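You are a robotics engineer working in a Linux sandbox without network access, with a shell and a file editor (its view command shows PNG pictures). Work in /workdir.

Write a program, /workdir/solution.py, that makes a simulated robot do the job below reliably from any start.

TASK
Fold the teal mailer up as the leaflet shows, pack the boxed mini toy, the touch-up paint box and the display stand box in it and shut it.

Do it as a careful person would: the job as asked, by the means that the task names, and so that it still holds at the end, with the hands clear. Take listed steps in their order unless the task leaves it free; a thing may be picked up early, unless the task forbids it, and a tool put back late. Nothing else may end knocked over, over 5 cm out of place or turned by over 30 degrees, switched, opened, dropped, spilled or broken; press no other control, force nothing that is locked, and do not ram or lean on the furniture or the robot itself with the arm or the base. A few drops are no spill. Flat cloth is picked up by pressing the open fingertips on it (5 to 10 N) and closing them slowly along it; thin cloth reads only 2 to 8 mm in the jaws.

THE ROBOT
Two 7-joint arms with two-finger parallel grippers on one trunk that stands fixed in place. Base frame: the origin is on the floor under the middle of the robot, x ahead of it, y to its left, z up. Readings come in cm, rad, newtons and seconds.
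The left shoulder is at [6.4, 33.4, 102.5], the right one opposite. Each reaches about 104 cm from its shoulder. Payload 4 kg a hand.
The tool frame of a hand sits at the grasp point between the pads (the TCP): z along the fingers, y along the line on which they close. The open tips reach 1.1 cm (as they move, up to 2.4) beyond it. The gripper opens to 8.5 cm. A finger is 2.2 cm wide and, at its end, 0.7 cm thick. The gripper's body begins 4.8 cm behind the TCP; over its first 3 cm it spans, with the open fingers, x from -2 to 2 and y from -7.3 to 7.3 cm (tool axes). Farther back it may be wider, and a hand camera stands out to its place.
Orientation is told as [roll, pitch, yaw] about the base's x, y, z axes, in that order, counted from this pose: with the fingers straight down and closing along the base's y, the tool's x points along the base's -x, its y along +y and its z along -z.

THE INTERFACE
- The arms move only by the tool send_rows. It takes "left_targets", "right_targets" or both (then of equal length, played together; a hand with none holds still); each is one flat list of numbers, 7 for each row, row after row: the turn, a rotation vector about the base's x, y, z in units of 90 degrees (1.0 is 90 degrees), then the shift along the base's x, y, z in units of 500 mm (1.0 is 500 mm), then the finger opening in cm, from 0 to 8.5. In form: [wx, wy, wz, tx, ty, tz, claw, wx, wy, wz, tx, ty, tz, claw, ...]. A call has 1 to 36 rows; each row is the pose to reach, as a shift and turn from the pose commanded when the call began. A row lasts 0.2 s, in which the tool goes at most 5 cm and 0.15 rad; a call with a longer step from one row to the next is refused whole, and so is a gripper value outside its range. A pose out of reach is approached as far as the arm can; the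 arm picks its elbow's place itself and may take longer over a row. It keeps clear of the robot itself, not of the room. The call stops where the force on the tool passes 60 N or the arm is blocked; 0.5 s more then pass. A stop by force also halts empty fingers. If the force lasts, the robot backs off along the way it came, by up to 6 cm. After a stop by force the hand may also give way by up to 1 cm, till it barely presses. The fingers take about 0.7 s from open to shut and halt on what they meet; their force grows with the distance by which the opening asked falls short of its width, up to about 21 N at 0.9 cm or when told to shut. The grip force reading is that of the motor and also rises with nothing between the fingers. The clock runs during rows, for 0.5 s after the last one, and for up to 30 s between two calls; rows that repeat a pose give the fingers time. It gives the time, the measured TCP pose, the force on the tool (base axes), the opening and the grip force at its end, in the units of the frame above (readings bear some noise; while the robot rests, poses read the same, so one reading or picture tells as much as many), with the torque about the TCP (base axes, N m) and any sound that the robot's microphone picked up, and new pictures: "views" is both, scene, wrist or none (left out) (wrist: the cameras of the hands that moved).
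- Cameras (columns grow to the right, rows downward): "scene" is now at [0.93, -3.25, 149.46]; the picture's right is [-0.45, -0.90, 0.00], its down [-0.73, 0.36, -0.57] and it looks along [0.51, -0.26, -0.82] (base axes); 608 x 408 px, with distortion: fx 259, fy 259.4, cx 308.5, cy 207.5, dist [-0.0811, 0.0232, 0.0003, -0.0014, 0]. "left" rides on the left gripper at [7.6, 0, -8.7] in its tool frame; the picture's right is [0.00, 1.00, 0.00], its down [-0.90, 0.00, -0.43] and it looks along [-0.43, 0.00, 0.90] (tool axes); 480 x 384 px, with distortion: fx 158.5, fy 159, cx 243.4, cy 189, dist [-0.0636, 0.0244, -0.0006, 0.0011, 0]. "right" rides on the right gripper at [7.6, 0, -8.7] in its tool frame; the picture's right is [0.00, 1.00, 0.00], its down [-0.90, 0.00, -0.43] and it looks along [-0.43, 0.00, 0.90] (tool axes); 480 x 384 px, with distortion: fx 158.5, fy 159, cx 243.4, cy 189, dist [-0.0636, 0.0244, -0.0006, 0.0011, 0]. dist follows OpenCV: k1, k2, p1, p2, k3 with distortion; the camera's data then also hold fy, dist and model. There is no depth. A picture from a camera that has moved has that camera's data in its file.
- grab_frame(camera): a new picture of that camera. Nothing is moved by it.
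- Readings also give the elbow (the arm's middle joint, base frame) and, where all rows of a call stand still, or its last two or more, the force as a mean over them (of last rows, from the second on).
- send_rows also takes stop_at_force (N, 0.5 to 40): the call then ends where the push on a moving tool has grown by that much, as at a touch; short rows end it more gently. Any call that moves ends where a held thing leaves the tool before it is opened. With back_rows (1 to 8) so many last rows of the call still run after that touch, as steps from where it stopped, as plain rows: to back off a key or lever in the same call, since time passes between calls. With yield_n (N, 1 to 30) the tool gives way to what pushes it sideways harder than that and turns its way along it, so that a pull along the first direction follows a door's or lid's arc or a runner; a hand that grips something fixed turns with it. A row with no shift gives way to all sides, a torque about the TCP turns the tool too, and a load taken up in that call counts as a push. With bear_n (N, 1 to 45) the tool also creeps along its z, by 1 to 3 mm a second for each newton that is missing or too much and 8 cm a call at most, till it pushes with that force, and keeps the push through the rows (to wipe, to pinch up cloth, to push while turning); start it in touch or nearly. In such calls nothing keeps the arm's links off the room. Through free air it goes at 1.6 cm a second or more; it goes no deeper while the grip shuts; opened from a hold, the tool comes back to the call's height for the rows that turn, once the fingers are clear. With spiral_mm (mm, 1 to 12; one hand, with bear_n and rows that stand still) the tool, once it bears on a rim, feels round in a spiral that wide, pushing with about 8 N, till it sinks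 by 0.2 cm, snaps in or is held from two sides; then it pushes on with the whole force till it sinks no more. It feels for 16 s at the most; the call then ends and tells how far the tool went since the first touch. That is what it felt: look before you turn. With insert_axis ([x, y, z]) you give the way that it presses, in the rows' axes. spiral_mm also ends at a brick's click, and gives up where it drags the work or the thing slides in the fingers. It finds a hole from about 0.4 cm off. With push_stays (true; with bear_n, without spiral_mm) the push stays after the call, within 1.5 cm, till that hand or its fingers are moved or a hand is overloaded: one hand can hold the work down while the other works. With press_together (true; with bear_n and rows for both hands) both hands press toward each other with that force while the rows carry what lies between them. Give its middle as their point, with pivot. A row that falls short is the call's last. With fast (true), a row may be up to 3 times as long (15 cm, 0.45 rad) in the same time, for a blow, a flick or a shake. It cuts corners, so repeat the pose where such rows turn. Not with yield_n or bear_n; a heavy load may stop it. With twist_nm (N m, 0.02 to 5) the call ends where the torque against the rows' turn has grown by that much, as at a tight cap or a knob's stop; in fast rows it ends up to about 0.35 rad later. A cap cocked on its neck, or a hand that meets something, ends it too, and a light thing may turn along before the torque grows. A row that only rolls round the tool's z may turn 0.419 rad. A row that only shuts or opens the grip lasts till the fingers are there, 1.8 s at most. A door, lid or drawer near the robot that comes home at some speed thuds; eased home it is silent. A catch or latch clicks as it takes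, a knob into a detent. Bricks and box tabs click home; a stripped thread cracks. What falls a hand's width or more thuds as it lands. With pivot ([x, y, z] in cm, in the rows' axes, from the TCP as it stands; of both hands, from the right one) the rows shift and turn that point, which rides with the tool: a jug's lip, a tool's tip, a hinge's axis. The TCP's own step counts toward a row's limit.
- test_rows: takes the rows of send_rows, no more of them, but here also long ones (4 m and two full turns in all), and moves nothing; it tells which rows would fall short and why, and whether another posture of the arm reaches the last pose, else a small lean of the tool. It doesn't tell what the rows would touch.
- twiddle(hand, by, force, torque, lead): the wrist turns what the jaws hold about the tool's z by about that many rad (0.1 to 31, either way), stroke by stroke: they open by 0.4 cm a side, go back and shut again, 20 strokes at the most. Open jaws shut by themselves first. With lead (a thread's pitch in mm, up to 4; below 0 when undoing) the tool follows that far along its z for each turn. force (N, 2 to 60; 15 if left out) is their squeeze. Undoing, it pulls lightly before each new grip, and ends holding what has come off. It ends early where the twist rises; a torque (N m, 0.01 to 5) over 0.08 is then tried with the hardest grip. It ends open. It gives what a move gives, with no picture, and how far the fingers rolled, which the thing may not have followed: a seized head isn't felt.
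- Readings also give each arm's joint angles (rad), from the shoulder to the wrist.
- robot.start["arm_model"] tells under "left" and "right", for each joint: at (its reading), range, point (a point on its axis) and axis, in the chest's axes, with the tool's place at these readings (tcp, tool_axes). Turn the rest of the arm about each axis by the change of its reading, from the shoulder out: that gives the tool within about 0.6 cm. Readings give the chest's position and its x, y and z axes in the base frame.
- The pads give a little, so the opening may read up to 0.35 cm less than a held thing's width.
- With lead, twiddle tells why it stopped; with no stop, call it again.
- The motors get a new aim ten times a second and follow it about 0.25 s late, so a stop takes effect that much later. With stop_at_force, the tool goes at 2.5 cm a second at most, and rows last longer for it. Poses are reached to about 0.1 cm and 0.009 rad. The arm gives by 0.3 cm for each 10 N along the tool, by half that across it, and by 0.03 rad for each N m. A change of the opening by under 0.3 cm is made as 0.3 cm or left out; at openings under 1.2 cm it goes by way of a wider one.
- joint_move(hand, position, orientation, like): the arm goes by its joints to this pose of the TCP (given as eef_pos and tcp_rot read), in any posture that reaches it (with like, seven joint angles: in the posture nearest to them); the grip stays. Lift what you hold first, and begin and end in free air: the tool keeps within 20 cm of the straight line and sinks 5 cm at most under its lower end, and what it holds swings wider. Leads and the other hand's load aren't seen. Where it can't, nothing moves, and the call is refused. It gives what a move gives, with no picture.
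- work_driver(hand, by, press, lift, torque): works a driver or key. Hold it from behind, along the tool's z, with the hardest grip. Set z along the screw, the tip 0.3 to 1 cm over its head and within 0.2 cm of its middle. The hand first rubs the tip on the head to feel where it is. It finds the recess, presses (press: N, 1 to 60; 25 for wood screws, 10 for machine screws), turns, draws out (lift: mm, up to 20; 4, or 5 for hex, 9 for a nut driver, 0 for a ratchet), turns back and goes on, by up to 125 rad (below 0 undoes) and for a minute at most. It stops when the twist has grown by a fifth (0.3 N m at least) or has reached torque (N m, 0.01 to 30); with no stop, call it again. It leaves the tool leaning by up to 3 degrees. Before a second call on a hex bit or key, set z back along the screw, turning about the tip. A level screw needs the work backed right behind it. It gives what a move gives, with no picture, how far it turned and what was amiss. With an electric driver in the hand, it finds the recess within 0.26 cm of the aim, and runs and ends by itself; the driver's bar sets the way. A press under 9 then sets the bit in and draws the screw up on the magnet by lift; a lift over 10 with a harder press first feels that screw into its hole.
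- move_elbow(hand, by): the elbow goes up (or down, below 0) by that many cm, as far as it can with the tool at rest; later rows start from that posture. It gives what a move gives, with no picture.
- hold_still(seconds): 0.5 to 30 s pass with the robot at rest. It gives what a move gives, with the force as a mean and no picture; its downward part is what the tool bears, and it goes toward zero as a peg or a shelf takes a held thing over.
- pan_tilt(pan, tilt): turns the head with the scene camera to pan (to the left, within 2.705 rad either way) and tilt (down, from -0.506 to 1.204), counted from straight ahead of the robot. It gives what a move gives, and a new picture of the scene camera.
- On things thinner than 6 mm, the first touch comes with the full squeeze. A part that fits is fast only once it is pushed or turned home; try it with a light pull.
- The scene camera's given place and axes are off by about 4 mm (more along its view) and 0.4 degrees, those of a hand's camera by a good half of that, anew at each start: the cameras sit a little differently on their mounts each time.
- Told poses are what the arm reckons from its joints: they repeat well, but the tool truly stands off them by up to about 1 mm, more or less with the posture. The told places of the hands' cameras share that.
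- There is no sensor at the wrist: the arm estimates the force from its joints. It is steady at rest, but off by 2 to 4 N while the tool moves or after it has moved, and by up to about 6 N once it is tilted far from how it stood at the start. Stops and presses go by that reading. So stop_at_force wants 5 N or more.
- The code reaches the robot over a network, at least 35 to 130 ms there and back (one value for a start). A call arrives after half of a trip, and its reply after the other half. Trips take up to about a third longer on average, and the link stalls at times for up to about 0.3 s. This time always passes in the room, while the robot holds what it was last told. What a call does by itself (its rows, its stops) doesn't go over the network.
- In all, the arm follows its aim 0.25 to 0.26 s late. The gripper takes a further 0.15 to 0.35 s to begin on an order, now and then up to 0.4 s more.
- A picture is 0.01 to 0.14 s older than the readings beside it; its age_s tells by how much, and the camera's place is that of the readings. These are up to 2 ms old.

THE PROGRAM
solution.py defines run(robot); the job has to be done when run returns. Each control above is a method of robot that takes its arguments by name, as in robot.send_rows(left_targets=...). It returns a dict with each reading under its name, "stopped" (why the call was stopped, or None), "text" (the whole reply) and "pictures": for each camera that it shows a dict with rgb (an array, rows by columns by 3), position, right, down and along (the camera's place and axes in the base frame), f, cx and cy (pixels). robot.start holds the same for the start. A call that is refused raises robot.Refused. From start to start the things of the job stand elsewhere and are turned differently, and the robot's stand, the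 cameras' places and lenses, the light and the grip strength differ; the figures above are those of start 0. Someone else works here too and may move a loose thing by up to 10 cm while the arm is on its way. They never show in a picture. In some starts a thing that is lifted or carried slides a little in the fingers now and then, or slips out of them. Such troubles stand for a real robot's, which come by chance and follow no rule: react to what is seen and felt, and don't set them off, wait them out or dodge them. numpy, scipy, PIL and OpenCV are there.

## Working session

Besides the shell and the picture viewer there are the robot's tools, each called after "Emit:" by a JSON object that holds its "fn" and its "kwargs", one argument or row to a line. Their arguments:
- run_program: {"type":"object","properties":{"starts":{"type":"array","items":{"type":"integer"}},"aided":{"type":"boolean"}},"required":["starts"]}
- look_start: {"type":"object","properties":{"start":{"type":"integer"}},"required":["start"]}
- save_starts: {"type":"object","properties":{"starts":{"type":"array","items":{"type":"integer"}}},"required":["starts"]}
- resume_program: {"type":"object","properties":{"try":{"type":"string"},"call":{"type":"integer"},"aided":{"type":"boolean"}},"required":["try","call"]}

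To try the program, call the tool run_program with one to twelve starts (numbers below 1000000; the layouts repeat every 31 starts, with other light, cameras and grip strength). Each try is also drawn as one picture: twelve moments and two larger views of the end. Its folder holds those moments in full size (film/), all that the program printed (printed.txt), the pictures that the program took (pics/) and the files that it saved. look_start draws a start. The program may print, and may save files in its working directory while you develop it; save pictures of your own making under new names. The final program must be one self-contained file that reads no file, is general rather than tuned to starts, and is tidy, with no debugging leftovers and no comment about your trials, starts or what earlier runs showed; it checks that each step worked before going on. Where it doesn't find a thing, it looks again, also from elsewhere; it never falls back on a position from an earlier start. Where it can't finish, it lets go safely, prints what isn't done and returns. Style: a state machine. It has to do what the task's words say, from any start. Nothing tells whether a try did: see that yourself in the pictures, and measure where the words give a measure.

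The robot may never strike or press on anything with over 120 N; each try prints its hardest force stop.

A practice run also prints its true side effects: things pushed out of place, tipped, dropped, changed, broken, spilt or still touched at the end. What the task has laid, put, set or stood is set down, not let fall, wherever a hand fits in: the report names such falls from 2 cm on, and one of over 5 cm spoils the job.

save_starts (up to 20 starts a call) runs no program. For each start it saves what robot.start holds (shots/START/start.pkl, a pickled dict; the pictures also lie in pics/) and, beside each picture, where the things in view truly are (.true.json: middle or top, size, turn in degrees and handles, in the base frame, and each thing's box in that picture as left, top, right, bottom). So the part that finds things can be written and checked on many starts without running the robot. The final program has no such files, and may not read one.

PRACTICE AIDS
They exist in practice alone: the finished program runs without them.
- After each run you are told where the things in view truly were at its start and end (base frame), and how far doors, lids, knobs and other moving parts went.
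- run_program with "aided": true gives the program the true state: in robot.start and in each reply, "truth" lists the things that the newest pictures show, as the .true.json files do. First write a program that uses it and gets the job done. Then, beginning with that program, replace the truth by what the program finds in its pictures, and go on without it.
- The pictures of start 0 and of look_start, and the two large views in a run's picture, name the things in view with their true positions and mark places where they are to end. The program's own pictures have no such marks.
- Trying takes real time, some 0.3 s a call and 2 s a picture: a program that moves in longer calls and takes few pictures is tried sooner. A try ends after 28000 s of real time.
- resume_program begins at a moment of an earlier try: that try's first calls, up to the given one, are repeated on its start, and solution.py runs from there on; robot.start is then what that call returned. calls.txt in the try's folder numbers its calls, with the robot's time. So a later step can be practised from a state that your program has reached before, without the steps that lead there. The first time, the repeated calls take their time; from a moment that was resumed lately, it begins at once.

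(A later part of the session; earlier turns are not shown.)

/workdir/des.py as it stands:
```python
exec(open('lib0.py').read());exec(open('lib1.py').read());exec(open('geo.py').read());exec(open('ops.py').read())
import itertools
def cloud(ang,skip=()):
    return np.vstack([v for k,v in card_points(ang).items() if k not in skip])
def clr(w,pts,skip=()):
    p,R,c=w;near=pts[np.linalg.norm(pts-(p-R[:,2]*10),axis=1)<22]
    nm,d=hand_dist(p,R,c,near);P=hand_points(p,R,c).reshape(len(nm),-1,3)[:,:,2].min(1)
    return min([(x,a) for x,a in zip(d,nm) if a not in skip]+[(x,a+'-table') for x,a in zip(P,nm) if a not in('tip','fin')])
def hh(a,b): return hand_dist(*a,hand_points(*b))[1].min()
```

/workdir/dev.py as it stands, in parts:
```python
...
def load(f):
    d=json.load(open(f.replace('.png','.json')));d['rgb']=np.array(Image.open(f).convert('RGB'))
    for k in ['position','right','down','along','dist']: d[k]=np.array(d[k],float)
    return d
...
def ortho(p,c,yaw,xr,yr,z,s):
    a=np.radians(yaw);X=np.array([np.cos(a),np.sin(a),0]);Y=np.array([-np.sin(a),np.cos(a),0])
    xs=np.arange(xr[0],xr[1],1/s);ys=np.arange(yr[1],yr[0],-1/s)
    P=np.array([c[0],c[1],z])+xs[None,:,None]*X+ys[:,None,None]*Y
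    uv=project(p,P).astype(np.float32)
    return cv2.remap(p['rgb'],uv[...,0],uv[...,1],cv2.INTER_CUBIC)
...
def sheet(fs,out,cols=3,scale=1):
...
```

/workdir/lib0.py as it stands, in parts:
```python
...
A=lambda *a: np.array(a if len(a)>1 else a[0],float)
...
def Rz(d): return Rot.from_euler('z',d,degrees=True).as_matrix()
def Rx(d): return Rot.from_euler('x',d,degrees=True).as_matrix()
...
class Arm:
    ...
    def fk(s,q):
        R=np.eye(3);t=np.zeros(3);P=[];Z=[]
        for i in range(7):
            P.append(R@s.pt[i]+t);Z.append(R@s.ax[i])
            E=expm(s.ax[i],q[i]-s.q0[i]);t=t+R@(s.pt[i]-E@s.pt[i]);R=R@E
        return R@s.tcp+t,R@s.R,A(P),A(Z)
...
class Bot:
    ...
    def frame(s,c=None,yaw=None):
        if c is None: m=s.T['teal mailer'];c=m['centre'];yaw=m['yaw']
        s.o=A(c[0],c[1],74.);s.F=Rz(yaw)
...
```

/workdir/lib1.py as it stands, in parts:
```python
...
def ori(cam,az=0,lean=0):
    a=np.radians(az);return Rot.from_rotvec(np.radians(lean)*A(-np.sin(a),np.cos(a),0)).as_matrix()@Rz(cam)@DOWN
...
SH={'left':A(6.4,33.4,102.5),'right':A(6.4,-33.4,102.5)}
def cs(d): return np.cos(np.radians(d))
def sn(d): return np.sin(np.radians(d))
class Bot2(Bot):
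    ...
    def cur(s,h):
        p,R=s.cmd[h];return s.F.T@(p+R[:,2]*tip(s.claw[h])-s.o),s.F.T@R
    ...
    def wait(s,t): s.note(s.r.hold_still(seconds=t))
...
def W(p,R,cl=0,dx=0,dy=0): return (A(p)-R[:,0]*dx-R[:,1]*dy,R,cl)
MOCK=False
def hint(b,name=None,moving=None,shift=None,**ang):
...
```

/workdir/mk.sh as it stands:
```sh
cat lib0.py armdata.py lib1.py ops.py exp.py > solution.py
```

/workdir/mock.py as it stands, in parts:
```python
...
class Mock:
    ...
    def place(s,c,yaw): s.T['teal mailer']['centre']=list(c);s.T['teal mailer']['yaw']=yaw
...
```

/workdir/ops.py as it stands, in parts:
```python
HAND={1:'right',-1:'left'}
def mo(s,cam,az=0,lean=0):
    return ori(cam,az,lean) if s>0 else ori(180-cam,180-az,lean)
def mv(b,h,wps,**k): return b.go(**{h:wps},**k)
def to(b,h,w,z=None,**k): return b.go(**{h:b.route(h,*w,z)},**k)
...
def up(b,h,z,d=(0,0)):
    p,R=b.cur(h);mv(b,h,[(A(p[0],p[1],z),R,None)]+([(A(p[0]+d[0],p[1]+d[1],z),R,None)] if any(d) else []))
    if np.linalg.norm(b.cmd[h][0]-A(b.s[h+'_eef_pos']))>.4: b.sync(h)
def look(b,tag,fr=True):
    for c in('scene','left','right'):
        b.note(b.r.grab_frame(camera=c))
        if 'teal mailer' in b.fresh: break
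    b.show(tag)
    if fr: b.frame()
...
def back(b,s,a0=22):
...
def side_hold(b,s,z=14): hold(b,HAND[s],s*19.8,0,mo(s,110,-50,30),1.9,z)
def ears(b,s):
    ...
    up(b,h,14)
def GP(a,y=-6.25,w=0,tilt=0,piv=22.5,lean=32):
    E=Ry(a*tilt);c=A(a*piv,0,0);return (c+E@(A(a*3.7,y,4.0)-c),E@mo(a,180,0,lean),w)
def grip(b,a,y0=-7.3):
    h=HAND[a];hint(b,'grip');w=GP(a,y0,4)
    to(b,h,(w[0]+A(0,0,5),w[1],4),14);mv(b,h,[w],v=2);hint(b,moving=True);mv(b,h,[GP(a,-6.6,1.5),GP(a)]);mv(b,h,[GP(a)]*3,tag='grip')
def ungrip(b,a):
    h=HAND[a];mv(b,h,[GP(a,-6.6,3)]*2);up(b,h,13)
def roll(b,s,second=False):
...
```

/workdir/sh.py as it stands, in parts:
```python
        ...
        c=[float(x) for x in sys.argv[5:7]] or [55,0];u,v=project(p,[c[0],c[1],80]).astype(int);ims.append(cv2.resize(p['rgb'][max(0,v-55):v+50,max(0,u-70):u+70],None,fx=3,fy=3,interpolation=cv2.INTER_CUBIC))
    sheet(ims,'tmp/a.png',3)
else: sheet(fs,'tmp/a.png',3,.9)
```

```bash
cd /workdir && cat >> ops.py <<'E'
def wing(b,s,top=135):
    h=HAND[s];n='R' if s>0 else 'L';hint(b,'wing'+n,moving=True)
    def P(f,r=4.3): return (A(s*(8.2+r*cs(f)),6.5-r*sn(f),11.3),mo(s,150,np.interp(f,[30,60,90,115,138],[0,-10,-25,-42,-60]),55),0)
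    Q=P(0)[1]
    to(b,h,(A(s*17,9,11.3),Q,0),14)
    mv(b,h,[P(-32,4.9)]+[P(f) for f in(-10,15,40,65,90,105,120,top)],v=1.3,tag='w%d'%top,views='both');b.wait(5);look(b,'held',False)
    mv(b,h,[P(f) for f in(115,95,75,55)]+[P(50,8)],v=2,tag='rel',views='both');hint(b,moving=False,**{'wing'+n:85})
    p,R=b.cur(h);mv(b,h,[(A(s*17,-4,14),R,0)])
def LP(th,t,x=0): return A(x,6.275-t*sn(th),6.375+t*cs(th))
def FP(th,ps,r,x=0): return LP(th,11.9,x)+r*A(0,-sn(th+ps),cs(th+ps))
def flap(b,s,top=95):
    h=HAND[s];hint(b,'flap',moving=True);Q=mo(s,180,0,15)
    def P(th,ps,w,r=2.6): return (FP(th,ps,r,s*1.5),Rx(th+ps)@Q,w)
    to(b,h,P(0,0,5,8),27);mv(b,h,[P(0,0,5)],v=2,tag='over',views='wrist');mv(b,h,[P(0,0,0)]);mv(b,h,[P(0,0,0)]*3,tag='clamp',views='both')
    mv(b,h,[P(-a/12,a,0) for a in np.linspace(0,top,7)[1:]],v=2,w=.1,tag='folded',views='both');b.wait(4)
    mv(b,h,[P(-3,top-20,0),P(0,top-38,0)],w=.1,tag='back',views='both');mv(b,h,[P(0,top-38,4)]);mv(b,h,[P(0,top-38,4,9)],tag='off',views='both')
E
cat > exp.py <<'E'
def run(robot):
    b=Bot2(robot)
    b.F=np.eye(3);b.o=A(0,0,74);b.frame((55.3,-0.0),-88)
    if MOCK:
        robot.place((55.3,0,74),-88);hint(b,front=90,back=88,**{k+n:90 for k in('frontear','backear','outer','top','inner') for n in'LR'})
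        to(b,'left',GP(-1));to(b,'right',W((9,0,2),ori(90,-90,22),0))
    b.claw['right']=0;b.claw['left']=0
    mv(b,'right',[W((9,0,2),ori(90,-90,22),3)]);up(b,'right',10,(8,-3))
    wing(b,1);ungrip(b,-1);up(b,'left',14,(-12,0));look(b,'wingR')
    grip(b,1,-6.3);wing(b,-1);ungrip(b,1);look(b,'wingL')
    up(b,'left',22,(-8,-4))
    flap(b,1);look(b,'flap')
E
sh mk.sh; python3 mock.py 21
```

```text
MOCK  call 1 card 0.0 ('k1', 'front', 'left', 24)
MOCK  call 2 card -0.4 ('k1', 'innerR', 'right', 34)
MOCK  call 3 card 0.1 ('k2', 'innerR', 'right', 0)
MOCK wingL call 18 left row 5 ['wrap', 'lim'] [-0.78  1.38 -1.39  1.92 -1.95 -0.39 -3.05]
```

Emit:
{"fn": "resume_program", "kwargs": {
  "try": "runs/033_start21",
  "call": 136,
  "aided": true
}}

```text
start 21: the program ran to its end; ended at 393 s after 36 calls; force stops 0; side effects: none; picture: runs/034_start21/film.png
truly, at the start (base frame, cm): teal mailer middle [55.5, 1.6, 74.1], turned -72.0 degrees; boxed mini toy middle [82.6, 28.8, 75.3], turned -33.0 degrees; teal mailer inside top [55.9, 1.7, 74.3], turned -72.0 degrees; touch-up paint box middle [80.9, -13.9, 74.9], turned -131.0 degrees; display stand box middle [72.6, -19.1, 74.8], turned 2.0 degrees; teal mailer right front ear middle [50.4, -12.4, 74.1], turned to -0.0 degrees (shut 90.0, open 0.0); teal mailer right inner wall middle [61.4, -16.9, 74.1], turned to 0.0 degrees (shut 90.0, open 0.0); teal mailer right wall top middle [60.4, -13.6, 74.1], turned to 0.0 degrees (shut 90.0, open 0.0); teal mailer right outer wall middle [59.3, -10.3, 74.1], turned to 0.0 degrees (shut 90.0, open 0.0); teal mailer front wall middle [46.7, -1.2, 74.1], turned to 0.0 degrees (shut 90.0, open 0.0); teal mailer left front ear middle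 [43.2, 10.0, 74.1], turned to -0.0 degrees (shut 90.0, open 0.0); teal mailer left inner wall middle [49.6, 20.1, 74.1], turned to 0.0 degrees (shut 90.0, open 0.0); teal mailer right back ear middle [67.8, -6.8, 74.1], turned to 0.0 degrees (shut 90.0, open 0.0); teal mailer left wall top middle [50.6, 16.8, 74.1], turned to 0.0 degrees (shut 90.0, open 0.0); teal mailer left outer wall middle [51.7, 13.5, 74.1], turned to 0.0 degrees (shut 90.0, open 0.0); teal mailer left back ear middle [60.7, 15.6, 74.1], turned to 0.0 degrees (shut 90.0, open 0.0)
truly, at the end (base frame, cm): teal mailer middle [65.1, 0.2, 82.6], turned -89.0 degrees; boxed mini toy middle [82.6, 28.8, 75.3], turned -33.0 degrees; teal mailer inside top [64.7, 0.2, 82.9], turned -89.0 degrees; touch-up paint box middle [80.9, -13.9, 74.9], turned -131.0 degrees; display stand box middle [72.6, -19.1, 74.8], turned 2.0 degrees; teal mailer back wall middle [59.2, 0.1, 86.3], turned to 90.7 degrees (shut 90.0, open 0.0); teal mailer lid middle [51.8, -0.1, 81.0], turned to 5.8 degrees (shut 90.0, open 0.0); teal mailer right lid wing middle [53.3, -8.5, 79.1], turned to 82.6 degrees (shut 90.0, open 0.0); teal mailer right inner wall middle [62.4, -8.5, 80.9], turned to 100.0 degrees (shut 90.0, open 0.0); teal mailer right wall top middle [59.8, -8.9, 79.4], turned to 79.3 degrees (shut 90.0, open 0.0); teal mailer left lid wing middle [52.9, 8.4, 79.1], turned to 83.4 degrees (shut 90.0, open 0.0); teal mailer left outer wall middle [62.1, 9.5, 81.0], turned to 89.6 degrees (shut 90.0, open 0.0); teal mailer left wall top middle [59.4, 9.1, 79.4], turned to 81.4 degrees (shut 90.0, open 0.0); teal mailer tuck flap middle [44.7, -0.2, 75.8], turned to -1.7 degrees (shut 90.0, open 0.0); teal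 mailer front wall middle [65.5, 0.2, 75.7], turned to 90.0 degrees (shut 90.0, open 0.0)
truly, parts that move: teal mailer right front ear turns from 90 (shut) to 0 (open) degrees: -0 at the start, -0 to 89.7 on the way, 89.6 at the end; teal mailer right inner wall turns from 90 (shut) to 0 (open) degrees: 0 at the start, 0 to 108.8 on the way, 100 at the end; teal mailer right wall top turns from 90 (shut) to 0 (open) degrees: 0 at the start, 0 to 96.9 on the way, 79.3 at the end; teal mailer right outer wall turns from 90 (shut) to 0 (open) degrees: 0 at the start, 0 to 90.2 on the way, 89.7 at the end; teal mailer front wall turns from 90 (shut) to 0 (open) degrees: 0 at the start, 0 to 90 on the way, 90 at the end; teal mailer left front ear turns from 90 (shut) to 0 (open) degrees: -0 at the start, -0 to 89.6 on the way, 89.6 at the end; teal mailer left inner wall turns from 90 (shut) to 0 (open) degrees: 0 at the start, 0 to 97.9 on the way, 97.9 at the end; teal mailer right back ear turns from 90 (shut) to 0 (open) degrees: 0 at the start, 0 to 89.7 on the way, 89.6 at the end
[327.4] w135: r(5.24 3.33 11.30)F(2 -2 1)w0.0  FW=90 LFE=90 LIW=98 LOW=90 LWT=81 LID=-2 RFE=90 RIW=100 RLW=141 ROW=90 RWT=79 | M[0.  0.  0.2] yaw-87.0 t1
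[333.1] held: r(5.22 3.39 11.31)F(2 -2 1)w0.0   | M[0.  0.  0.2] yaw-87.0 t0
[335.8] rel: r(13.29 0.29 11.30)F(-2 -1 1)w0.0  BW=89 RLW=82 | M[ 0.1 -0.   0.2] yaw-88.0 t0
[341.1] wingR: l(-15.73 -6.59 13.97)F(-1 0 2)w3.0 LLW=5 | M[ 0.1 -0.2  0.1] yaw-88.0 t0
[347.5] grip: r(3.70 -6.29 4.05)F(1 -1 3)w0.3   | M[-0.  -0.1  0.2] yaw-88.0 t0
[355.0] w135: l(-5.29 3.39 11.16)F(-2 -0 1)w0.0 LLW=142 | M[ 0.1 -0.   0.2] yaw-89.0 t0
[360.6] held: l(-5.17 3.42 11.26)F(-2 -1 1)w0.0  | M[ 0.1 -0.   0.2] yaw-89.0 t0
[363.4] rel: l(-13.35 0.35 11.31)F(-1 1 2)w0.0 LLW=83 | M[-0.  -0.1  0.2] yaw-88.0 t0
[366.9] wingL: r(3.72 -6.67 13.01)F(1 -1 -1)w3.0   | M[-0.  -0.3  0.1] yaw-88.0 t0
[373.3] over: r(1.58 6.29 20.89)F(1 0 1)w5.0   | M[0.  0.  0.1] yaw-88.0 t0
[376.4] clamp: r(1.56 6.28 20.91)F(0 0 0)w0.3  LID=0 | M[0.  0.1 0.2] yaw-88.0 t0
[381.7] folded: r(1.49 5.24 18.30)F(1 -1 0)w0.3  BW=91 LID=6 TF=11 | M[ 0.  23.2  7.2] yaw-88.0 t69
[389.0] back: r(1.48 4.08 19.65)F(2 -1 0)w0.3  TF=-10 | M[ 0.1 20.2  5.5] yaw-88.0 t62
[393.3] off: r(1.54 -1.36 23.21)F(1 -0 -0)w4.0  TF=-2 | M[ 0.1 11.3  8.4] yaw-89.0 t116
[393.3] flap: r(1.54 -1.36 23.21)F(1 -0 -0)w4.0   | M[ 0.1 10.3  8.6] yaw-89.0 t121
```

```bash
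cd /workdir
grep -n "" runs/034_start21/calls.txt | tail -22; cat > t.py <<'E'
exec(open('des.py').read())
box=dict(front=90,back=88,wingL=83,wingR=83,**{k+n:90 for k in('frontear','backear','outer','top','inner') for n in'LR'})
pp=[0,30,60,80,95]
C={p:cloud(dict(box,flap=p,lid=-p/12),skip=('flap',)) for p in pp}
for la in(32,40):
 A_=GP(-1,lean=la)
 for cam in(180,0):
  for x in(2.5,4.5):
   for l in(15,30):
    out=[]
    for p in pp:
        w=(FP(-p/12,p,2.6,x),Rx(p-p/12)@mo(1,cam,0,l),0);out.append('%.1f %s'%clr(w,C[p])+'/%.1f'%hh(A_,w))
    print(la,cam,x,l,out)
E
python3 t.py
```

```text
151:151 346.3 s send_rows
152:152 347.5 s send_rows
153:153 349.7 s send_rows
154:154 355.0 s send_rows
155:155 360.6 s hold_still
156:156 360.8 s grab_frame
157:157 363.4 s send_rows
158:158 364.5 s send_rows
159:159 365.7 s send_rows
160:160 366.9 s send_rows
161:161 367.1 s grab_frame
162:162 369.6 s send_rows
163:163 372.1 s send_rows
164:164 373.3 s send_rows
165:165 375.2 s send_rows
166:166 376.4 s send_rows
167:167 381.7 s send_rows
168:168 386.4 s hold_still
169:169 389.0 s send_rows
170:170 392.3 s send_rows
171:171 393.3 s send_rows
172:172 393.4 s grab_frame
32 180 2.5 15 ['2.3 tip/9.1', '2.6 tip/6.2', '2.8 tip/2.7', '2.8 tip/-0.0', '2.7 tip/-1.1']
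32 180 2.5 30 ['2.1 tip/9.6', '2.3 tip/7.4', '2.5 tip/5.0', '2.6 tip/1.8', '2.1 k2/0.8']
32 180 4.5 15 ['2.3 tip/10.6', '2.6 tip/7.5', '2.8 tip/4.0', '2.1 k1/0.5', '1.5 k1/-0.2']
32 180 4.5 30 ['2.1 tip/11.0', '2.3 tip/9.0', '2.5 tip/6.3', '0.9 k1/3.5', '0.4 k1/2.4']
32 0 2.5 15 ['2.3 tip/9.1', '2.6 tip/6.2', '2.8 tip/3.6', '2.8 tip/1.4', '2.7 tip/0.9']
32 0 2.5 30 ['2.1 tip/9.6', '2.3 tip/7.4', '2.5 tip/5.0', '2.6 tip/4.0', '2.1 k2/3.4']
32 0 4.5 15 ['2.3 tip/10.6', '2.6 tip/7.8', '2.8 tip/5.4', '2.1 k1/3.1', '1.5 k1/2.5']
32 0 4.5 30 ['2.1 tip/11.0', '2.3 tip/9.0', '2.5 tip/6.9', '0.9 k1/5.8', '0.4 k1/5.4']
40 180 2.5 15 ['2.3 tip/10.8', '2.6 tip/7.9', '2.8 tip/4.2', '2.8 tip/0.6', '2.7 tip/-0.2']
40 180 2.5 30 ['2.1 tip/11.0', '2.3 tip/8.9', '2.5 tip/6.6', '2.6 tip/3.4', '2.1 k2/2.4']
40 180 4.5 15 ['2.3 tip/11.7', '2.6 tip/9.3', '2.8 tip/5.2', '2.1 k1/2.2', '1.5 k1/1.3']
40 180 4.5 30 ['2.1 tip/12.0', '2.3 tip/10.3', '2.5 tip/8.1', '0.9 k1/5.0', '0.4 k1/4.3']
40 0 2.5 15 ['2.3 tip/10.8', '2.6 tip/7.9', '2.8 tip/5.3', '2.8 tip/2.9', '2.7 tip/2.4']
40 0 2.5 30 ['2.1 tip/11.0', '2.3 tip/8.9', '2.5 tip/6.7', '2.6 tip/5.6', '2.1 k2/5.3']
40 0 4.5 15 ['2.3 tip/11.7', '2.6 tip/9.3', '2.8 tip/7.1', '2.1 k1/4.6', '1.5 k1/4.3']
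40 0 4.5 30 ['2.1 tip/12.0', '2.3 tip/10.3', '2.5 tip/8.6', '0.9 k1/7.5', '0.4 k1/7.2']
```

```bash
cd /workdir && python3 - <<'E'
s=open('ops.py').read()
s=s.replace("Q=mo(s,180,0,15)\n    def P(th,ps,w,r=2.6): return (FP(th,ps,r,s*1.5)","Q=mo(s,180,0,30)\n    def P(th,ps,w,r=2.6): return (FP(th,ps,r,s*3.5)")
s=s.replace("piv=22.5,lean=32)","piv=22.5,lean=38)")
s+='''
def toppress(b,a,y=-2):
    h=HAND[a];Q=mo(a,90,0,40);hint(b,'toppress')
    P=lambda z:W((a*9.15,y,z),Q,3,0,np.sign(Q[2,1])*1.5)
    to(b,h,P(8),12);hint(b,moving=True);mv(b,h,[P(5.9)],v=.5,tag='top',views='wrist')
def TK(s,th,ps,r=3.2,lean=0,w=None):
    f=FP(th,ps,r)+.125*A(0,-cs(th+ps),-sn(th+ps))*-1*-1*(-1 if 0 else 1)*0
    f=FP(th,ps,r)+.125*A(0,cs(th+ps),sn(th+ps))
    u=A(0,cs(lean),sn(lean));n=A(0,cs(th),sn(th))
    if w is None: w=max(((LP(th,0)-f)@n+.125)/(u@n),0)
    return (f+u*w/2+A(s*3,0,0),Rx(lean)@mo(s,180,0,0),w)
def tuck(b,s):
    h=HAND[s];hint(b,'tuck',moving=True)
    w=TK(s,0,45,3.4,w=6);to(b,h,(w[0]+A(0,0,3),w[1],w[2]),26)
    mv(b,h,[TK(s,0,55,3.4,w=6),TK(s,0,80,3.4,w=5),TK(s,0,100,3.3,w=4)],v=1,tag='100',views='both')
    mv(b,h,[TK(s,t,110) for t in(5,15,25,35)],v=1.2,tag='35',views='both')
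    mv(b,h,[TK(s,45,110),TK(s,55,110,lean=3),TK(s,62,110,lean=9)],v=1,tag='62',views='both')
    mv(b,h,[TK(s,67,108,lean=13),TK(s,71,106,lean=16)],v=.6,tag='71',views='both')
    Q=TK(s,71,106,lean=16)[1];w=TK(s,71,106,lean=16);t=(w[0]+A(0,cs(16),sn(16))*w[2]/2-LP(71,0))[1]/-sn(71)
    def P(th,t,l=10): return (LP(th,t,s*3)+.125*A(0,cs(th),sn(th))-A(0,cs(l),sn(l))*4,Rx(l)@mo(s,180,0,0),8)
    print('t',t)
    mv(b,h,[P(72,t)],tag='open',views='wrist')
    mv(b,h,[P(78,t+.5),P(84,t+1),P(90,t+1.5)],v=.5,tag='90',views='both')
    mv(b,h,[P(93,t+1.5)],v=.3,tag='93',views='both');b.wait(4)
    up(b,h,14);look(b,'shut',False)
'''
s=s.replace("    f=FP(th,ps,r)+.125*A(0,-cs(th+ps),-sn(th+ps))*-1*-1*(-1 if 0 else 1)*0\n","")
open('ops.py','w').write(s)
E
cat > exp.py <<'E'
def run(robot):
    b=Bot2(robot)
    b.F=np.eye(3);b.o=A(0,0,74);b.frame((55.3,-0.0),-88)
    if MOCK:
        robot.place((55.3,0,74),-88);hint(b,front=90,back=88,wingL=83,wingR=83,**{k+n:90 for k in('frontear','backear','outer','top','inner') for n in'LR'})
        to(b,'right',GP(1));to(b,'left',(A(-14,0,12),mo(-1,150,0,55),0))
    b.claw['right']=0;b.claw['left']=0
    mv(b,'right',[GP(1,w=2,lean=32),GP(1,w=2)]);mv(b,'right',[GP(1)]*3)
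    mv(b,'left',[(A(-17,-4,14),b.cur('left')[1],0)])
    flap(b,-1);ungrip(b,1);look(b,'flap')
    toppress(b,1);tuck(b,-1);up(b,'right',14);b.wait(3);look(b,'end',False)
E
sh mk.sh; python3 mock.py 21
```

```text
MOCK  call 1 card -0.1 ('k1', 'front', 'right', 21)
MOCK  call 4 card -0.1 ('k1', 'front', 'right', 1)
t 6.474315633299272
```

Emit:
{"fn": "resume_program", "kwargs": {
  "try": "runs/034_start21",
  "call": 157,
  "aided": true
}}

```text
start 21: the program ran to its end; ended at 430 s after 31 calls; force stops 0; side effects: none; picture: runs/035_start21/film.png
truly, at the start (base frame, cm): teal mailer middle [55.5, 1.6, 74.1], turned -72.0 degrees; boxed mini toy middle [82.6, 28.8, 75.3], turned -33.0 degrees; teal mailer inside top [55.9, 1.7, 74.3], turned -72.0 degrees; touch-up paint box middle [80.9, -13.9, 74.9], turned -131.0 degrees; display stand box middle [72.6, -19.1, 74.8], turned 2.0 degrees; teal mailer right front ear middle [50.4, -12.4, 74.1], turned to -0.0 degrees (shut 90.0, open 0.0); teal mailer right inner wall middle [61.4, -16.9, 74.1], turned to 0.0 degrees (shut 90.0, open 0.0); teal mailer right wall top middle [60.4, -13.6, 74.1], turned to 0.0 degrees (shut 90.0, open 0.0); teal mailer right outer wall middle [59.3, -10.3, 74.1], turned to 0.0 degrees (shut 90.0, open 0.0); teal mailer front wall middle [46.7, -1.2, 74.1], turned to 0.0 degrees (shut 90.0, open 0.0); teal mailer left front ear middle [43.2, 10.0, 74.1], turned to -0.0 degrees (shut 90.0, open 0.0); teal mailer left inner wall middle [49.6, 20.1, 74.1], turned to 0.0 degrees (shut 90.0, open 0.0); teal mailer right back ear middle [67.8, -6.8, 74.1], turned to 0.0 degrees (shut 90.0, open 0.0); teal mailer left wall top middle [50.6, 16.8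, 74.1], turned to 0.0 degrees (shut 90.0, open 0.0); teal mailer left outer wall middle [51.7, 13.5, 74.1], turned to 0.0 degrees (shut 90.0, open 0.0); teal mailer left back ear middle [60.7, 15.6, 74.1], turned to 0.0 degrees (shut 90.0, open 0.0)
truly, at the end (base frame, cm): boxed mini toy middle [82.6, 28.8, 75.3], turned -33.0 degrees; touch-up paint box middle [80.9, -13.9, 74.9], turned -131.0 degrees; display stand box middle [72.6, -19.1, 74.8], turned 2.0 degrees; teal mailer right wall top middle [55.3, -9.1, 80.4], turned to 91.7 degrees (shut 90.0, open 0.0); teal mailer lid middle [54.8, 0.0, 80.2], turned to 90.8 degrees (shut 90.0, open 0.0); teal mailer left wall top middle [54.3, 9.0, 80.5], turned to 81.4 degrees (shut 90.0, open 0.0); teal mailer front wall middle [48.6, -0.4, 77.3], turned to 89.2 degrees (shut 90.0, open 0.0); teal mailer tuck flap middle [48.9, -0.4, 77.2], turned to 88.8 degrees (shut 90.0, open 0.0); teal mailer right lid wing middle [55.3, -8.3, 77.9], turned to 88.0 degrees (shut 90.0, open 0.0); teal mailer right outer wall middle [55.3, -9.4, 77.3], turned to 89.6 degrees (shut 90.0, open 0.0); teal mailer right front ear middle [51.9, -9.2, 77.2], turned to 89.5 degrees (shut 90.0, open 0.0); teal mailer right inner wall middle [55.3, -8.7, 77.3], turned to 88.6 degrees (shut 90.0, open 0.0); teal mailer left inner wall middle [54.3, 8.6, 77.5], turned to 97.9 degrees (shut 90.0, open 0.0); teal mailer left outer wall middle [54.3, 9.3, 77.3], turned to 89.6 degrees (shut 90.0, open 0.0); teal mailer back wall middle [60.9, 0.3, 77.3], turned to 91.2 degrees (shut 90.0, open 0.0)
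truly, parts that move: teal mailer right front ear turns from 90 (shut) to 0 (open) degrees: -0 at the start, -0 to 89.6 on the way, 89.5 at the end; teal mailer right inner wall turns from 90 (shut) to 0 (open) degrees: 0 at the start, 0 to 101.2 on the way, 88.6 at the end; teal mailer right wall top turns from 90 (shut) to 0 (open) degrees: 0 at the start, 0 to 91.8 on the way, 91.7 at the end; teal mailer right outer wall turns from 90 (shut) to 0 (open) degrees: 0 at the start, 0 to 90.4 on the way, 89.6 at the end; teal mailer front wall turns from 90 (shut) to 0 (open) degrees: 0 at the start, 0 to 90 on the way, 89.2 at the end; teal mailer left front ear turns from 90 (shut) to 0 (open) degrees: -0 at the start, -0 to 89.6 on the way, 89.6 at the end; teal mailer left inner wall turns from 90 (shut) to 0 (open) degrees: 0 at the start, 0 to 97.9 on the way, 97.9 at the end; teal mailer right back ear turns from 90 (shut) to 0 (open) degrees: 0 at the start, 0 to 0 on the way, 0 at the end
[371.9] over: l(-3.42 6.23 20.78)F(-2 -1 1)w5.0 BW=89 FW=90 LFE=90 LIW=98 LLW=83 RIW=100 RLW=82 ROW=90 RWT=79 | M[ 0.1 -0.1  0.2] yaw-88.0 t0
[374.4] clamp: l(-3.42 6.28 20.80)F(-1 -1 -1)w0.3  | M[ 0.1 -0.1  0.2] yaw-88.0 t0
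[380.0] folded: l(-3.46 5.23 18.47)F(-0 -1 6)w0.3 BW=88 LWT=81 LID=-5 TF=94 | M[0.  0.  0.2] yaw-88.0 t0
[386.5] back: l(-3.42 4.11 19.80)F(1 1 2)w0.3 LID=-0 RFE=90 TF=58 | M[-0.  -0.1  0.2] yaw-88.0 t0
[390.8] off: l(-3.51 -1.35 23.06)F(-2 2 1)w4.0 BW=89 TF=54 | M[ 0.1 -0.1  0.2] yaw-88.0 t0
[393.2] flap: r(3.74 -6.64 12.96)F(-0 -1 0)w3.0   | M[ 0.1 -0.3  0.1] yaw-88.0 t0
[399.0] top: r(10.29 -1.99 5.40)F(1 -2 12)w3.1   | M[0.  0.  0.1] yaw-88.0 t0
[407.1] 100: l(-2.97 4.90 18.01)F(0 -1 9)w4.1 LID=4 TF=94 | M[0.  0.  0.1] yaw-88.0 t0
[409.9] 35: l(-2.93 -0.47 13.97)F(0 -1 5)w3.5 LLW=86 LOW=90 LID=30 RIW=89 RLW=86 RWT=92 TF=114 | M[0.  0.  0.1] yaw-88.0 t0
[412.4] 62: l(-2.90 -2.20 9.33)F(-1 -2 4)w5.2 LID=59 RLW=88 | M[-0.1  0.1  0.1] yaw-88.0 t0
[413.9] 71: l(-2.92 -2.65 8.02)F(0 -2 6)w5.7 LID=68 TF=108 | M[-0.1  0.1  0.1] yaw-88.0 t0
t 6.474315633299272
[415.4] open: l(-3.01 -3.76 7.77)F(2 -2 0)w8.0 BW=91 LID=72 TF=102 | M[-0.1  0.1  0.1] yaw-88.0 t0
[417.2] 90: l(-2.91 -5.59 5.94)F(-1 3 5)w8.1 LID=87 TF=92 | M[-0.2 -0.2  0.1] yaw-87.0 t0
[418.3] 93: l(-2.94 -5.62 5.50)F(-3 1 6)w8.1 LID=91 TF=89 | M[-0.2 -0.2  0.1] yaw-87.0 t0
[424.9] shut: l(-3.00 -5.57 13.91)F(1 -1 2)w8.0  | M[-0.2 -0.2  0.1] yaw-87.0 t0
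[430.1] end: r(10.35 -1.99 13.91)F(1 0 -0)w3.0   | M[-0.1 -0.2  0.1] yaw-87.0 t0
```

View /workdir/runs/035_start21/film.png

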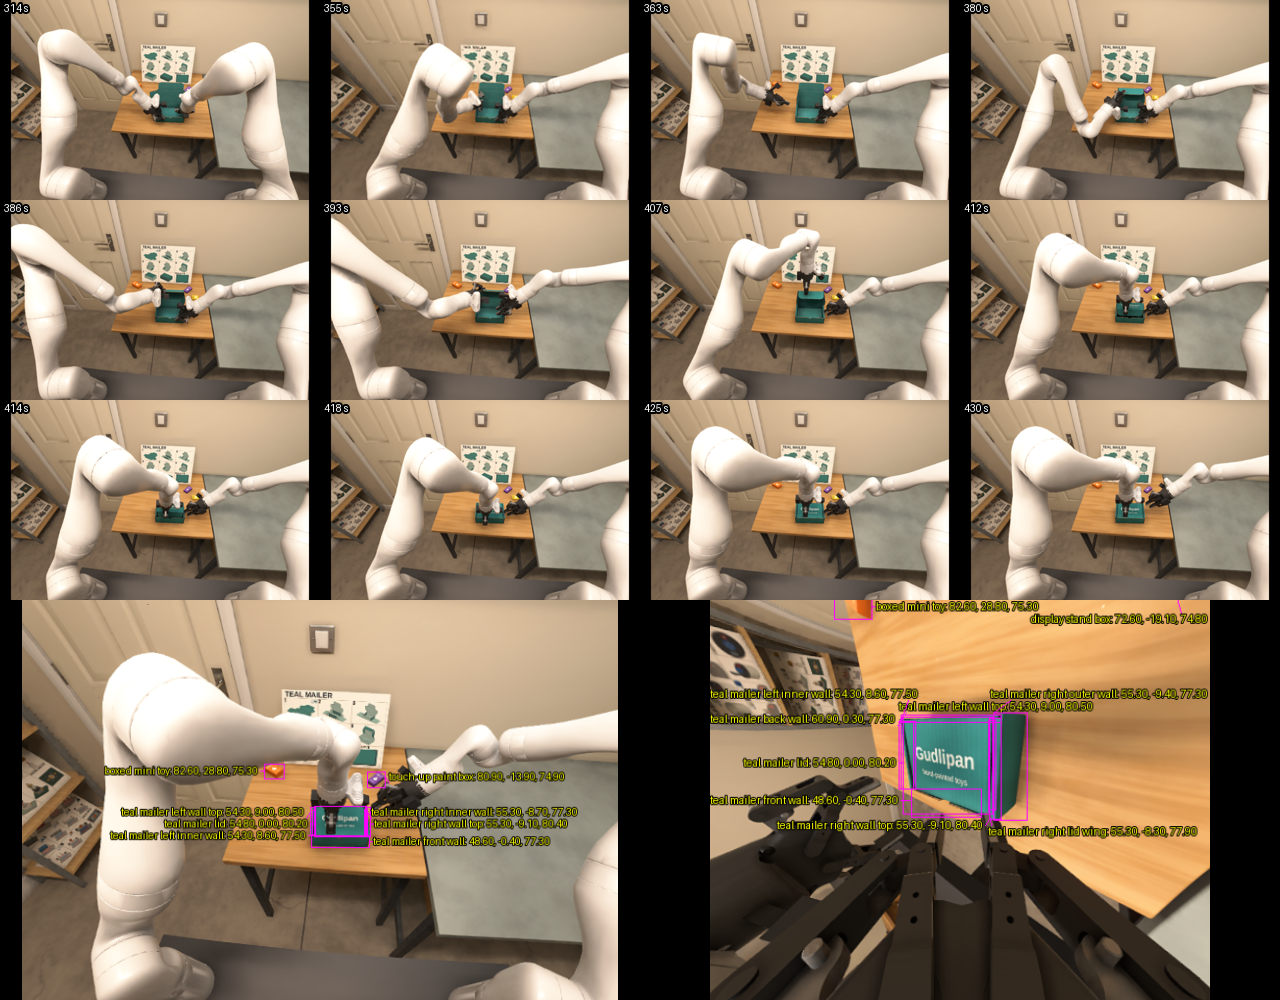

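```bash
cd /workdir
cp ops.py ops_v1.py
```

```text
(no output)
```

```bash
cd /workdir && ls tmp pics | head -60; python3 - <<'E'
import json,pickle,numpy as np
for n in range(31):
    T={}
    for c in['scene','left','right']:
        for t in json.load(open(f'shots/{n}/pics/000_{c}.true.json'))['things']: T[t['name']]=t
    st=pickle.load(open(f'shots/{n}/start.pkl','rb'))
    m=T.get('teal mailer');o=f'{n:2d} '
    o+='M(%.0f,%.0f)%.0f '%(m['centre'][0],m['centre'][1],m['yaw']) if m else 'M? '
    for k in['boxed mini toy','touch-up paint box','display stand box']:
        t=T.get(k);o+='(%.0f,%.0f)%.0f '%(t['centre'][0],t['centre'][1],t['yaw']) if t else ' ? '
    o+=' L%s R%s'%(np.round(st['left_eef_pos']).astype(int),np.round(st['right_eef_pos']).astype(int))+' head%s'%np.round(st['head pan, tilt'],2)
    print(o)
E
```

```text
pics:

tmp:
a.png
b.png
m0.png
m1.png
m2.png
m3.png
 0 M(60,-27)-29 (53,3)132 (86,-38)-147 (97,-29)-135  L[ 38   0 103] R[ 47 -45 102] head[-0.46  0.96]
 1 M(54,1)-31 (57,35)51 (81,4)146 (86,-5)8  L[49 23 99] R[ 45 -10 107] head[0.14 0.89]
 2 M(58,-7)-53 (56,24)-139 (82,-24)87 (92,-12)-106  L[ 50  22 100] R[ 50 -22  98] head[-0.    0.85]
 3 M(56,-9)-52 (49,18)152 (89,-7)-165 (80,-20)36  L[54 22 98] R[ 46 -29 105] head[0.14 0.88]
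 4 M(53,-8)-42 (55,23)146 (89,-17)-111 (73,-29)90  L[ 44  12 106] R[ 47 -27 104] head[0.06 0.91]
 5 M(58,-14)-84 (67,13)-14 (87,-26)-122 (96,-22)49  L[ 45  10 104] R[ 53 -42  97] head[-0.01  0.89]
 6 M(61,-17)-38 (54,12)-81 (96,-21)-56 (93,-14)95  L[ 53  14 101] R[ 46 -29 106] head[-0.13  0.85]
 7 M(59,-10)-62 (61,15)159 (80,-30)-22 (97,-12)93  L[ 43  15 108] R[ 48 -25 100] head[-0.12  0.84]
 8 M(55,-9)-75 (58,24)82 (90,-12)-131 (94,-1)-158  L[ 51  18 102] R[ 49 -24 101] head[-0.06  0.87]
 9 M(52,-1)-40 (47,25)137 (76,-6)-156 (78,-16)-1  L[ 51  18 104] R[ 48 -25 108] head[0.17 0.95]
10 M(55,8)-102 (79,29)50 (67,-20)-54 (78,-20)131  L[ 53  31 100] R[ 52 -15  99] head[0.   0.89]
11 M(45,-47)-102 (63,-27)-119 (55,-70)-132 (78,-66)-155  L[ 46  -7 108] R[ 45 -61 105] head[-0.78  0.72]
12 M(37,-50)-80 (63,-28)145 (57,-71)117 (72,-72)162  L[ 45  -8 108] R[ 35 -48 107] head[-0.56  0.87]
13 M(57,-8)-44 (54,30)-170 (80,-8)-113 (92,-13)61  L[51 20 98] R[ 43 -17 107] head[0.08 0.86]
14 M(55,-14)-49 (59,21)133 (90,-13)-77 (83,-25)-141  L[ 45   9 105] R[ 49 -24 105] head[0.04 0.88]
15 M(53,3)-53 (58,33)-51 (93,-11)-63 (82,-12)28  L[ 48  25 105] R[ 49 -23 103] head[0.16 0.88]
16 M(56,-2)-21 (63,36)-127 (95,-15)-1 (86,-12)-34  L[ 44  14 107] R[ 50 -21 102] head[0.12 0.87]
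17 M(53,-3)-40 (52,32)116 (86,4)-82 (89,-4)151  L[ 43  17 107] R[ 44 -15 107] head[0.24 0.92]
18 M(59,-0)-26 (48,26)23 (86,7)-122 (82,0)-121  L[ 48  25 101] R[ 53 -14 103] head[0.21 0.9 ]
19 M(52,31)-16 (39,53)-16 (79,40)104 (82,63)-123  L[ 43  57 101] R[ 37   5 105] head[0.59 0.83]
20 M(55,9)-81 (80,30)159 (82,-15)-124 (67,-26)48  L[56 28 97] R[ 50 -21  98] head[0.2 0.8]
21 M(56,2)-72 (83,29)-33 (81,-14)-131 (73,-19)2  L[ 43  17 108] R[ 49 -23  98] head[0.08 0.87]
22 M(52,4)-50 (51,28)-168 (74,-0)-52 (80,-7)90  L[ 49  23 104] R[ 51 -20 103] head[0.12 0.91]
23 M(54,-14)-63 (58,13)-42 (88,-14)137 (76,-30)115  L[ 46   7 104] R[ 53 -34 100] head[0.01 0.92]
24 M(58,-19)-34 (62,16)155 (90,-18)37 (92,-32)112  L[ 53  13 101] R[ 47 -27 104] head[-0.02  0.87]
25 M(56,-13)-40 (58,28)58 (88,-15)39 (86,-6)138  L[ 45  10 103] R[ 47 -27 103] head[-0.    0.87]
26 M(56,-17)-29 (42,6)70 (87,-10)-51 (90,-28)112  L[ 46   7 105] R[ 51 -37 101] head[-0.07  0.92]
27 M(54,3)-54 (54,30)-35 (91,-1)-167 (74,-22)116  L[ 48  26 104] R[ 51 -18  99] head[0.14 0.89]
28 M(53,-9)-54 (50,18)-81 (88,-5)45 (74,-19)49  L[ 43  15 105] R[ 48 -25 102] head[-0.    0.88]
29 M(52,-2)-49 (55,26)-94 (83,-4)77 (78,-17)107  L[ 50  20 101] R[ 48 -25 104] head[0.18 0.94]
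30 M(55,-2)-35 (56,30)-165 (77,-25)-116 (80,-7)-128  L[ 50  21 100] R[ 49 -24 106] head[0.16 0.86]
```

```bash
cd /workdir && cat > t.py <<'E'
from dev import *
ims=[]
for n in [0,1,2,3,4,5,6,7,8,9,10,11,12,13,14,15,16,17,18,19]:
    p=load(f'shots/{n}/pics/000_scene.png')
    im=ortho(p,(0,0),-90,(-75,95),(0,135),74,1.9).copy()
    for y in(33.4,-33.4):
        c=(int((75-y)*1.9),int((135-6.4)*1.9));cv2.circle(im,c,4,(255,0,0),-1);cv2.circle(im,c,int(71*1.9),(255,255,0),1)
    cv2.putText(im,str(n),(3,15),0,.6,(255,255,255),2);ims.append(im)
sheet(ims,'tmp/a.png',5)
E
python3 t.py
```

```text
(no output)
```

View /workdir/tmp/a.png

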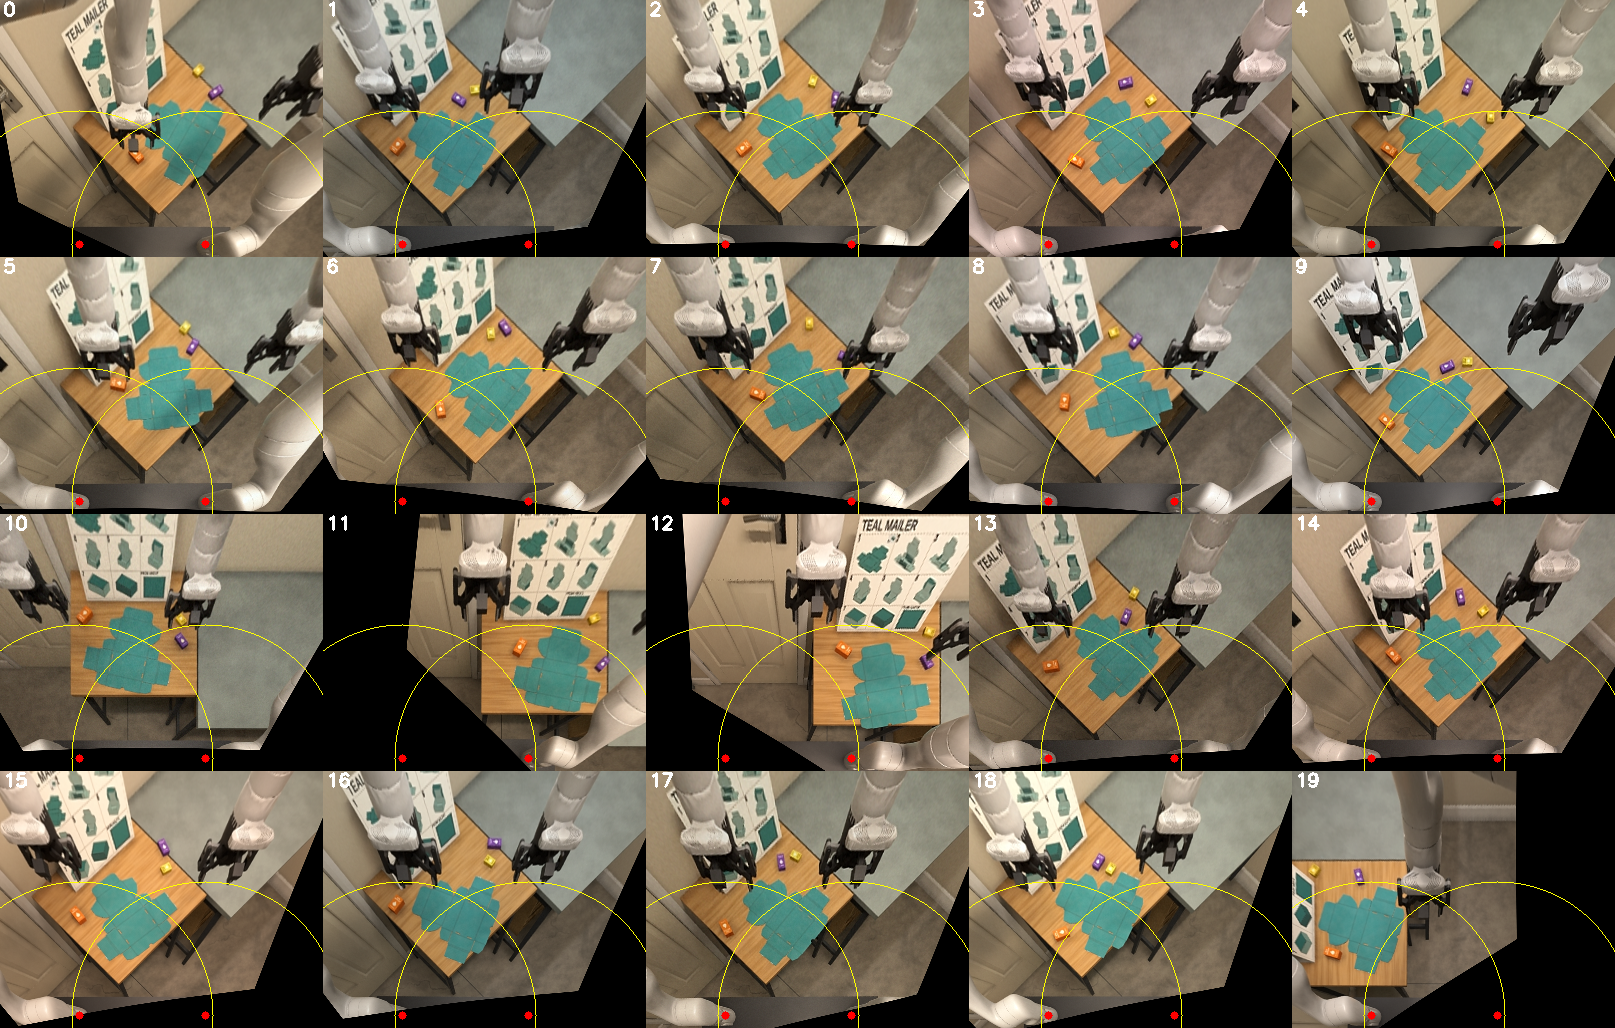

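```bash
cd /workdir
cat > t.py <<'E'
exec(open('des.py').read())
import pickle
st=pickle.load(open('shots/21/start.pkl','rb'));a=Arm(st,'right')
x,Q,P,Z=a.fk(a.q0);print(P.round(1),'tcp-wrist',(Q.T@(x-P[5])).round(2),np.linalg.norm(P[3]-P[1]),np.linalg.norm(P[5]-P[3]));print(st['arm_model']['right']['range']);print(Z.round(2))
class Rec:
    def __init__(s): s.L={};s.name='';s.c={'left':(A(-25,0,20),mo(-1,150),0),'right':(A(25,0,20),mo(1,150),0)};s.F=np.eye(3);s.o=A(0,0,74);s.r=s;s.cmd={h:(A(0,0,0),) for h in H};s.s={h+'_eef_pos':[0,0,0] for h in H};s.fresh=['teal mailer']
    def go(s,left=None,right=None,**k):
        for h,w in zip(H,(left,right)):
            for x in w or []: s.L.setdefault((s.name,h),[]).append(A(x[0])-x[1][:,2]*31.0);s.c[h]=x
    def route(s,h,q,Q,cl,z): return [(q,Q,cl)]
    def cur(s,h): return s.c[h][:2]
    def __getattr__(s,n): return lambda *a,**k:None
b=Rec()
def rec(n,f): b.name=n;f()
for s in(1,-1):
    n='R' if s>0 else 'L'
    rec('back'+n,lambda:back(b,s));rec('ears'+n,lambda:(side_hold(b,-s),ears(b,s)));rec('roll'+n,lambda:(grip(b,-s),roll(b,s)));rec('wing'+n,lambda:wing(b,s));rec('flap'+n,lambda:flap(b,s));rec('tuck'+n,lambda:(toppress(b,-s),tuck(b,s)))
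def marg(c,yaw):
    o={}
    for (n,h),w in b.L.items():
        d=np.linalg.norm(A(w)@Rz(yaw).T+A(c[0],c[1],74)-SH[h],axis=1);o[n]=min(o.get(n,99),d.min()-25.5,72.5-d.max())
    for k in('back','flap','tuck'): o[k]=max(o.pop(k+'L'),o.pop(k+'R'))
    k=min(o,key=o.get);return o[k],k
for yaw in(-50,-60,-70,-80,-90):
    print('yaw',yaw)
    for x in(64,58,52,46,40):
        print(x,' '.join('%3.0f%-6s'%marg((x,y),yaw) for y in(40,30,20,10,0,-10,-20,-30,-40)))
E
python3 t.py 2>&1 | grep -v '^t '
```

```text
[[  6.  -33.   89.6]
 [  5.8 -33.5 102.5]
 [ 15.8 -38.6 120.3]
 [ 25.9 -42.5 138.3]
 [ 41.1 -29.7 132.3]
 [ 49.  -23.4 129.1]
 [ 49.  -23.4 112.4]] tcp-wrist [ 0.03  0.01 30.95] 42.08007961019086 31.433047895487324
[[-3.05433, 3.05433], [-2.19911, 2.19911], [-3.05433, 3.05433], [0.03491, 2.53073], [-3.05433, 3.05433], [-2.04204, 2.04204], [-3.05433, 3.05433]]
[[ 0.    0.    1.  ]
 [ 0.4   0.92  0.  ]
 [-0.49  0.21 -0.85]
 [-0.44  0.78  0.45]
 [-0.75 -0.59  0.3 ]
 [-0.62  0.78 -0.  ]
 [-0.    0.    1.  ]]
yaw -50
64 -32earsR  -28earsR  -24earsR  -21earsR  -20earsR  -19wingR  -20wingR  -22wingR  -25wingR 
58 -27earsR  -22earsR  -18earsR  -15earsR  -14earsR  -13wingR  -14wingR  -16wingR  -19wingR 
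52 -22earsR  -17earsR  -13earsR  -11wingL  -11wingL   -7wingR   -8wingR  -11wingR  -14wingR 
46 -17earsR  -12wingL  -13wingL  -16wingL  -16wingL  -12rollL   -4rollL   -5wingR   -8wingR 
40 -13wingL  -18wingL  -19wingL  -20wingL  -20rollL  -16rollL   -7rollL    1wingR   -5rollL 
yaw -60
64 -25earsR  -21earsR  -18earsR  -16earsR  -15earsR  -15earsR  -16wingR  -19wingR  -22wingR 
58 -20earsR  -16earsR  -12earsR  -10earsR   -9earsR   -9earsR  -10wingR  -13wingR  -17wingR 
52 -15earsR  -10earsR   -6earsR   -4wingL   -7wingL   -4wingL   -4wingR   -7wingR  -12wingR 
46 -10earsR  -10wingL  -11wingL  -10earsR  -13wingL   -9wingL   -4rollL   -2wingR   -6wingR 
40  -9wingL  -16wingL  -17wingL  -16earsR  -18wingL  -14rollL   -8rollL    1rollL   -2rollL 
yaw -70
64 -19earsR  -15earsR  -11earsR  -10earsR   -9earsR  -10earsR  -12earsR  -15wingR  -19wingR 
58 -14earsR   -9earsR   -6earsR   -4earsR   -3earsR   -4earsR   -6earsR   -9wingR  -14wingR 
52  -9earsR   -5flap    -3wingL   -2wingL   -0wingL    0wingL    0earsR   -4wingR   -9wingR 
46  -4flap    -7wingL   -9wingL   -7wingL   -6wingL   -6wingL   -1wingL    2wingR   -4wingR 
40  -5flap   -12wingL  -15wingL  -13wingL  -12wingL  -11wingL   -5wingL    0tuck     0rollL 
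yaw -80
64 -13earsR   -8earsR   -5earsR   -3earsR   -3earsR   -4earsR   -7earsR  -10earsR  -15wingR 
58  -9earsR   -3earsR    1earsR    2flap     2tuck     2earsR   -1earsR   -5earsR  -10wingR 
52  -5earsR   -2flap    -1wingL    0wingL    4flap     6wingR    5earsR    1wingR   -5wingR 
46  -2earsR   -3wingL   -7wingL   -5wingL   -2wingL   -0wingR    1wingR    5tuck    -2earsL 
40  -2flap    -8wingL  -13wingL  -11wingL   -7wingL   -6wingR   -5wingR   -1tuck     1earsL 
yaw -90
64 -14back   -10back    -7back    -5back    -5back    -5back    -7back   -10back   -14back  
58  -9back    -4back    -1back     1back     1back     1back    -1back    -4back    -9back  
52  -5earsR    1back     3wingL    3wingL    2flap     3wingR    3wingR    1back    -5earsL 
46  -2earsR    1wingL   -3wingL   -3wingL   -2flap    -3wingR   -3wingR    1wingR   -2earsL 
40   0tuck    -4wingL   -9wingL   -9wingL   -6flap    -9wingR   -9wingR   -4wingR    0tuck  
```

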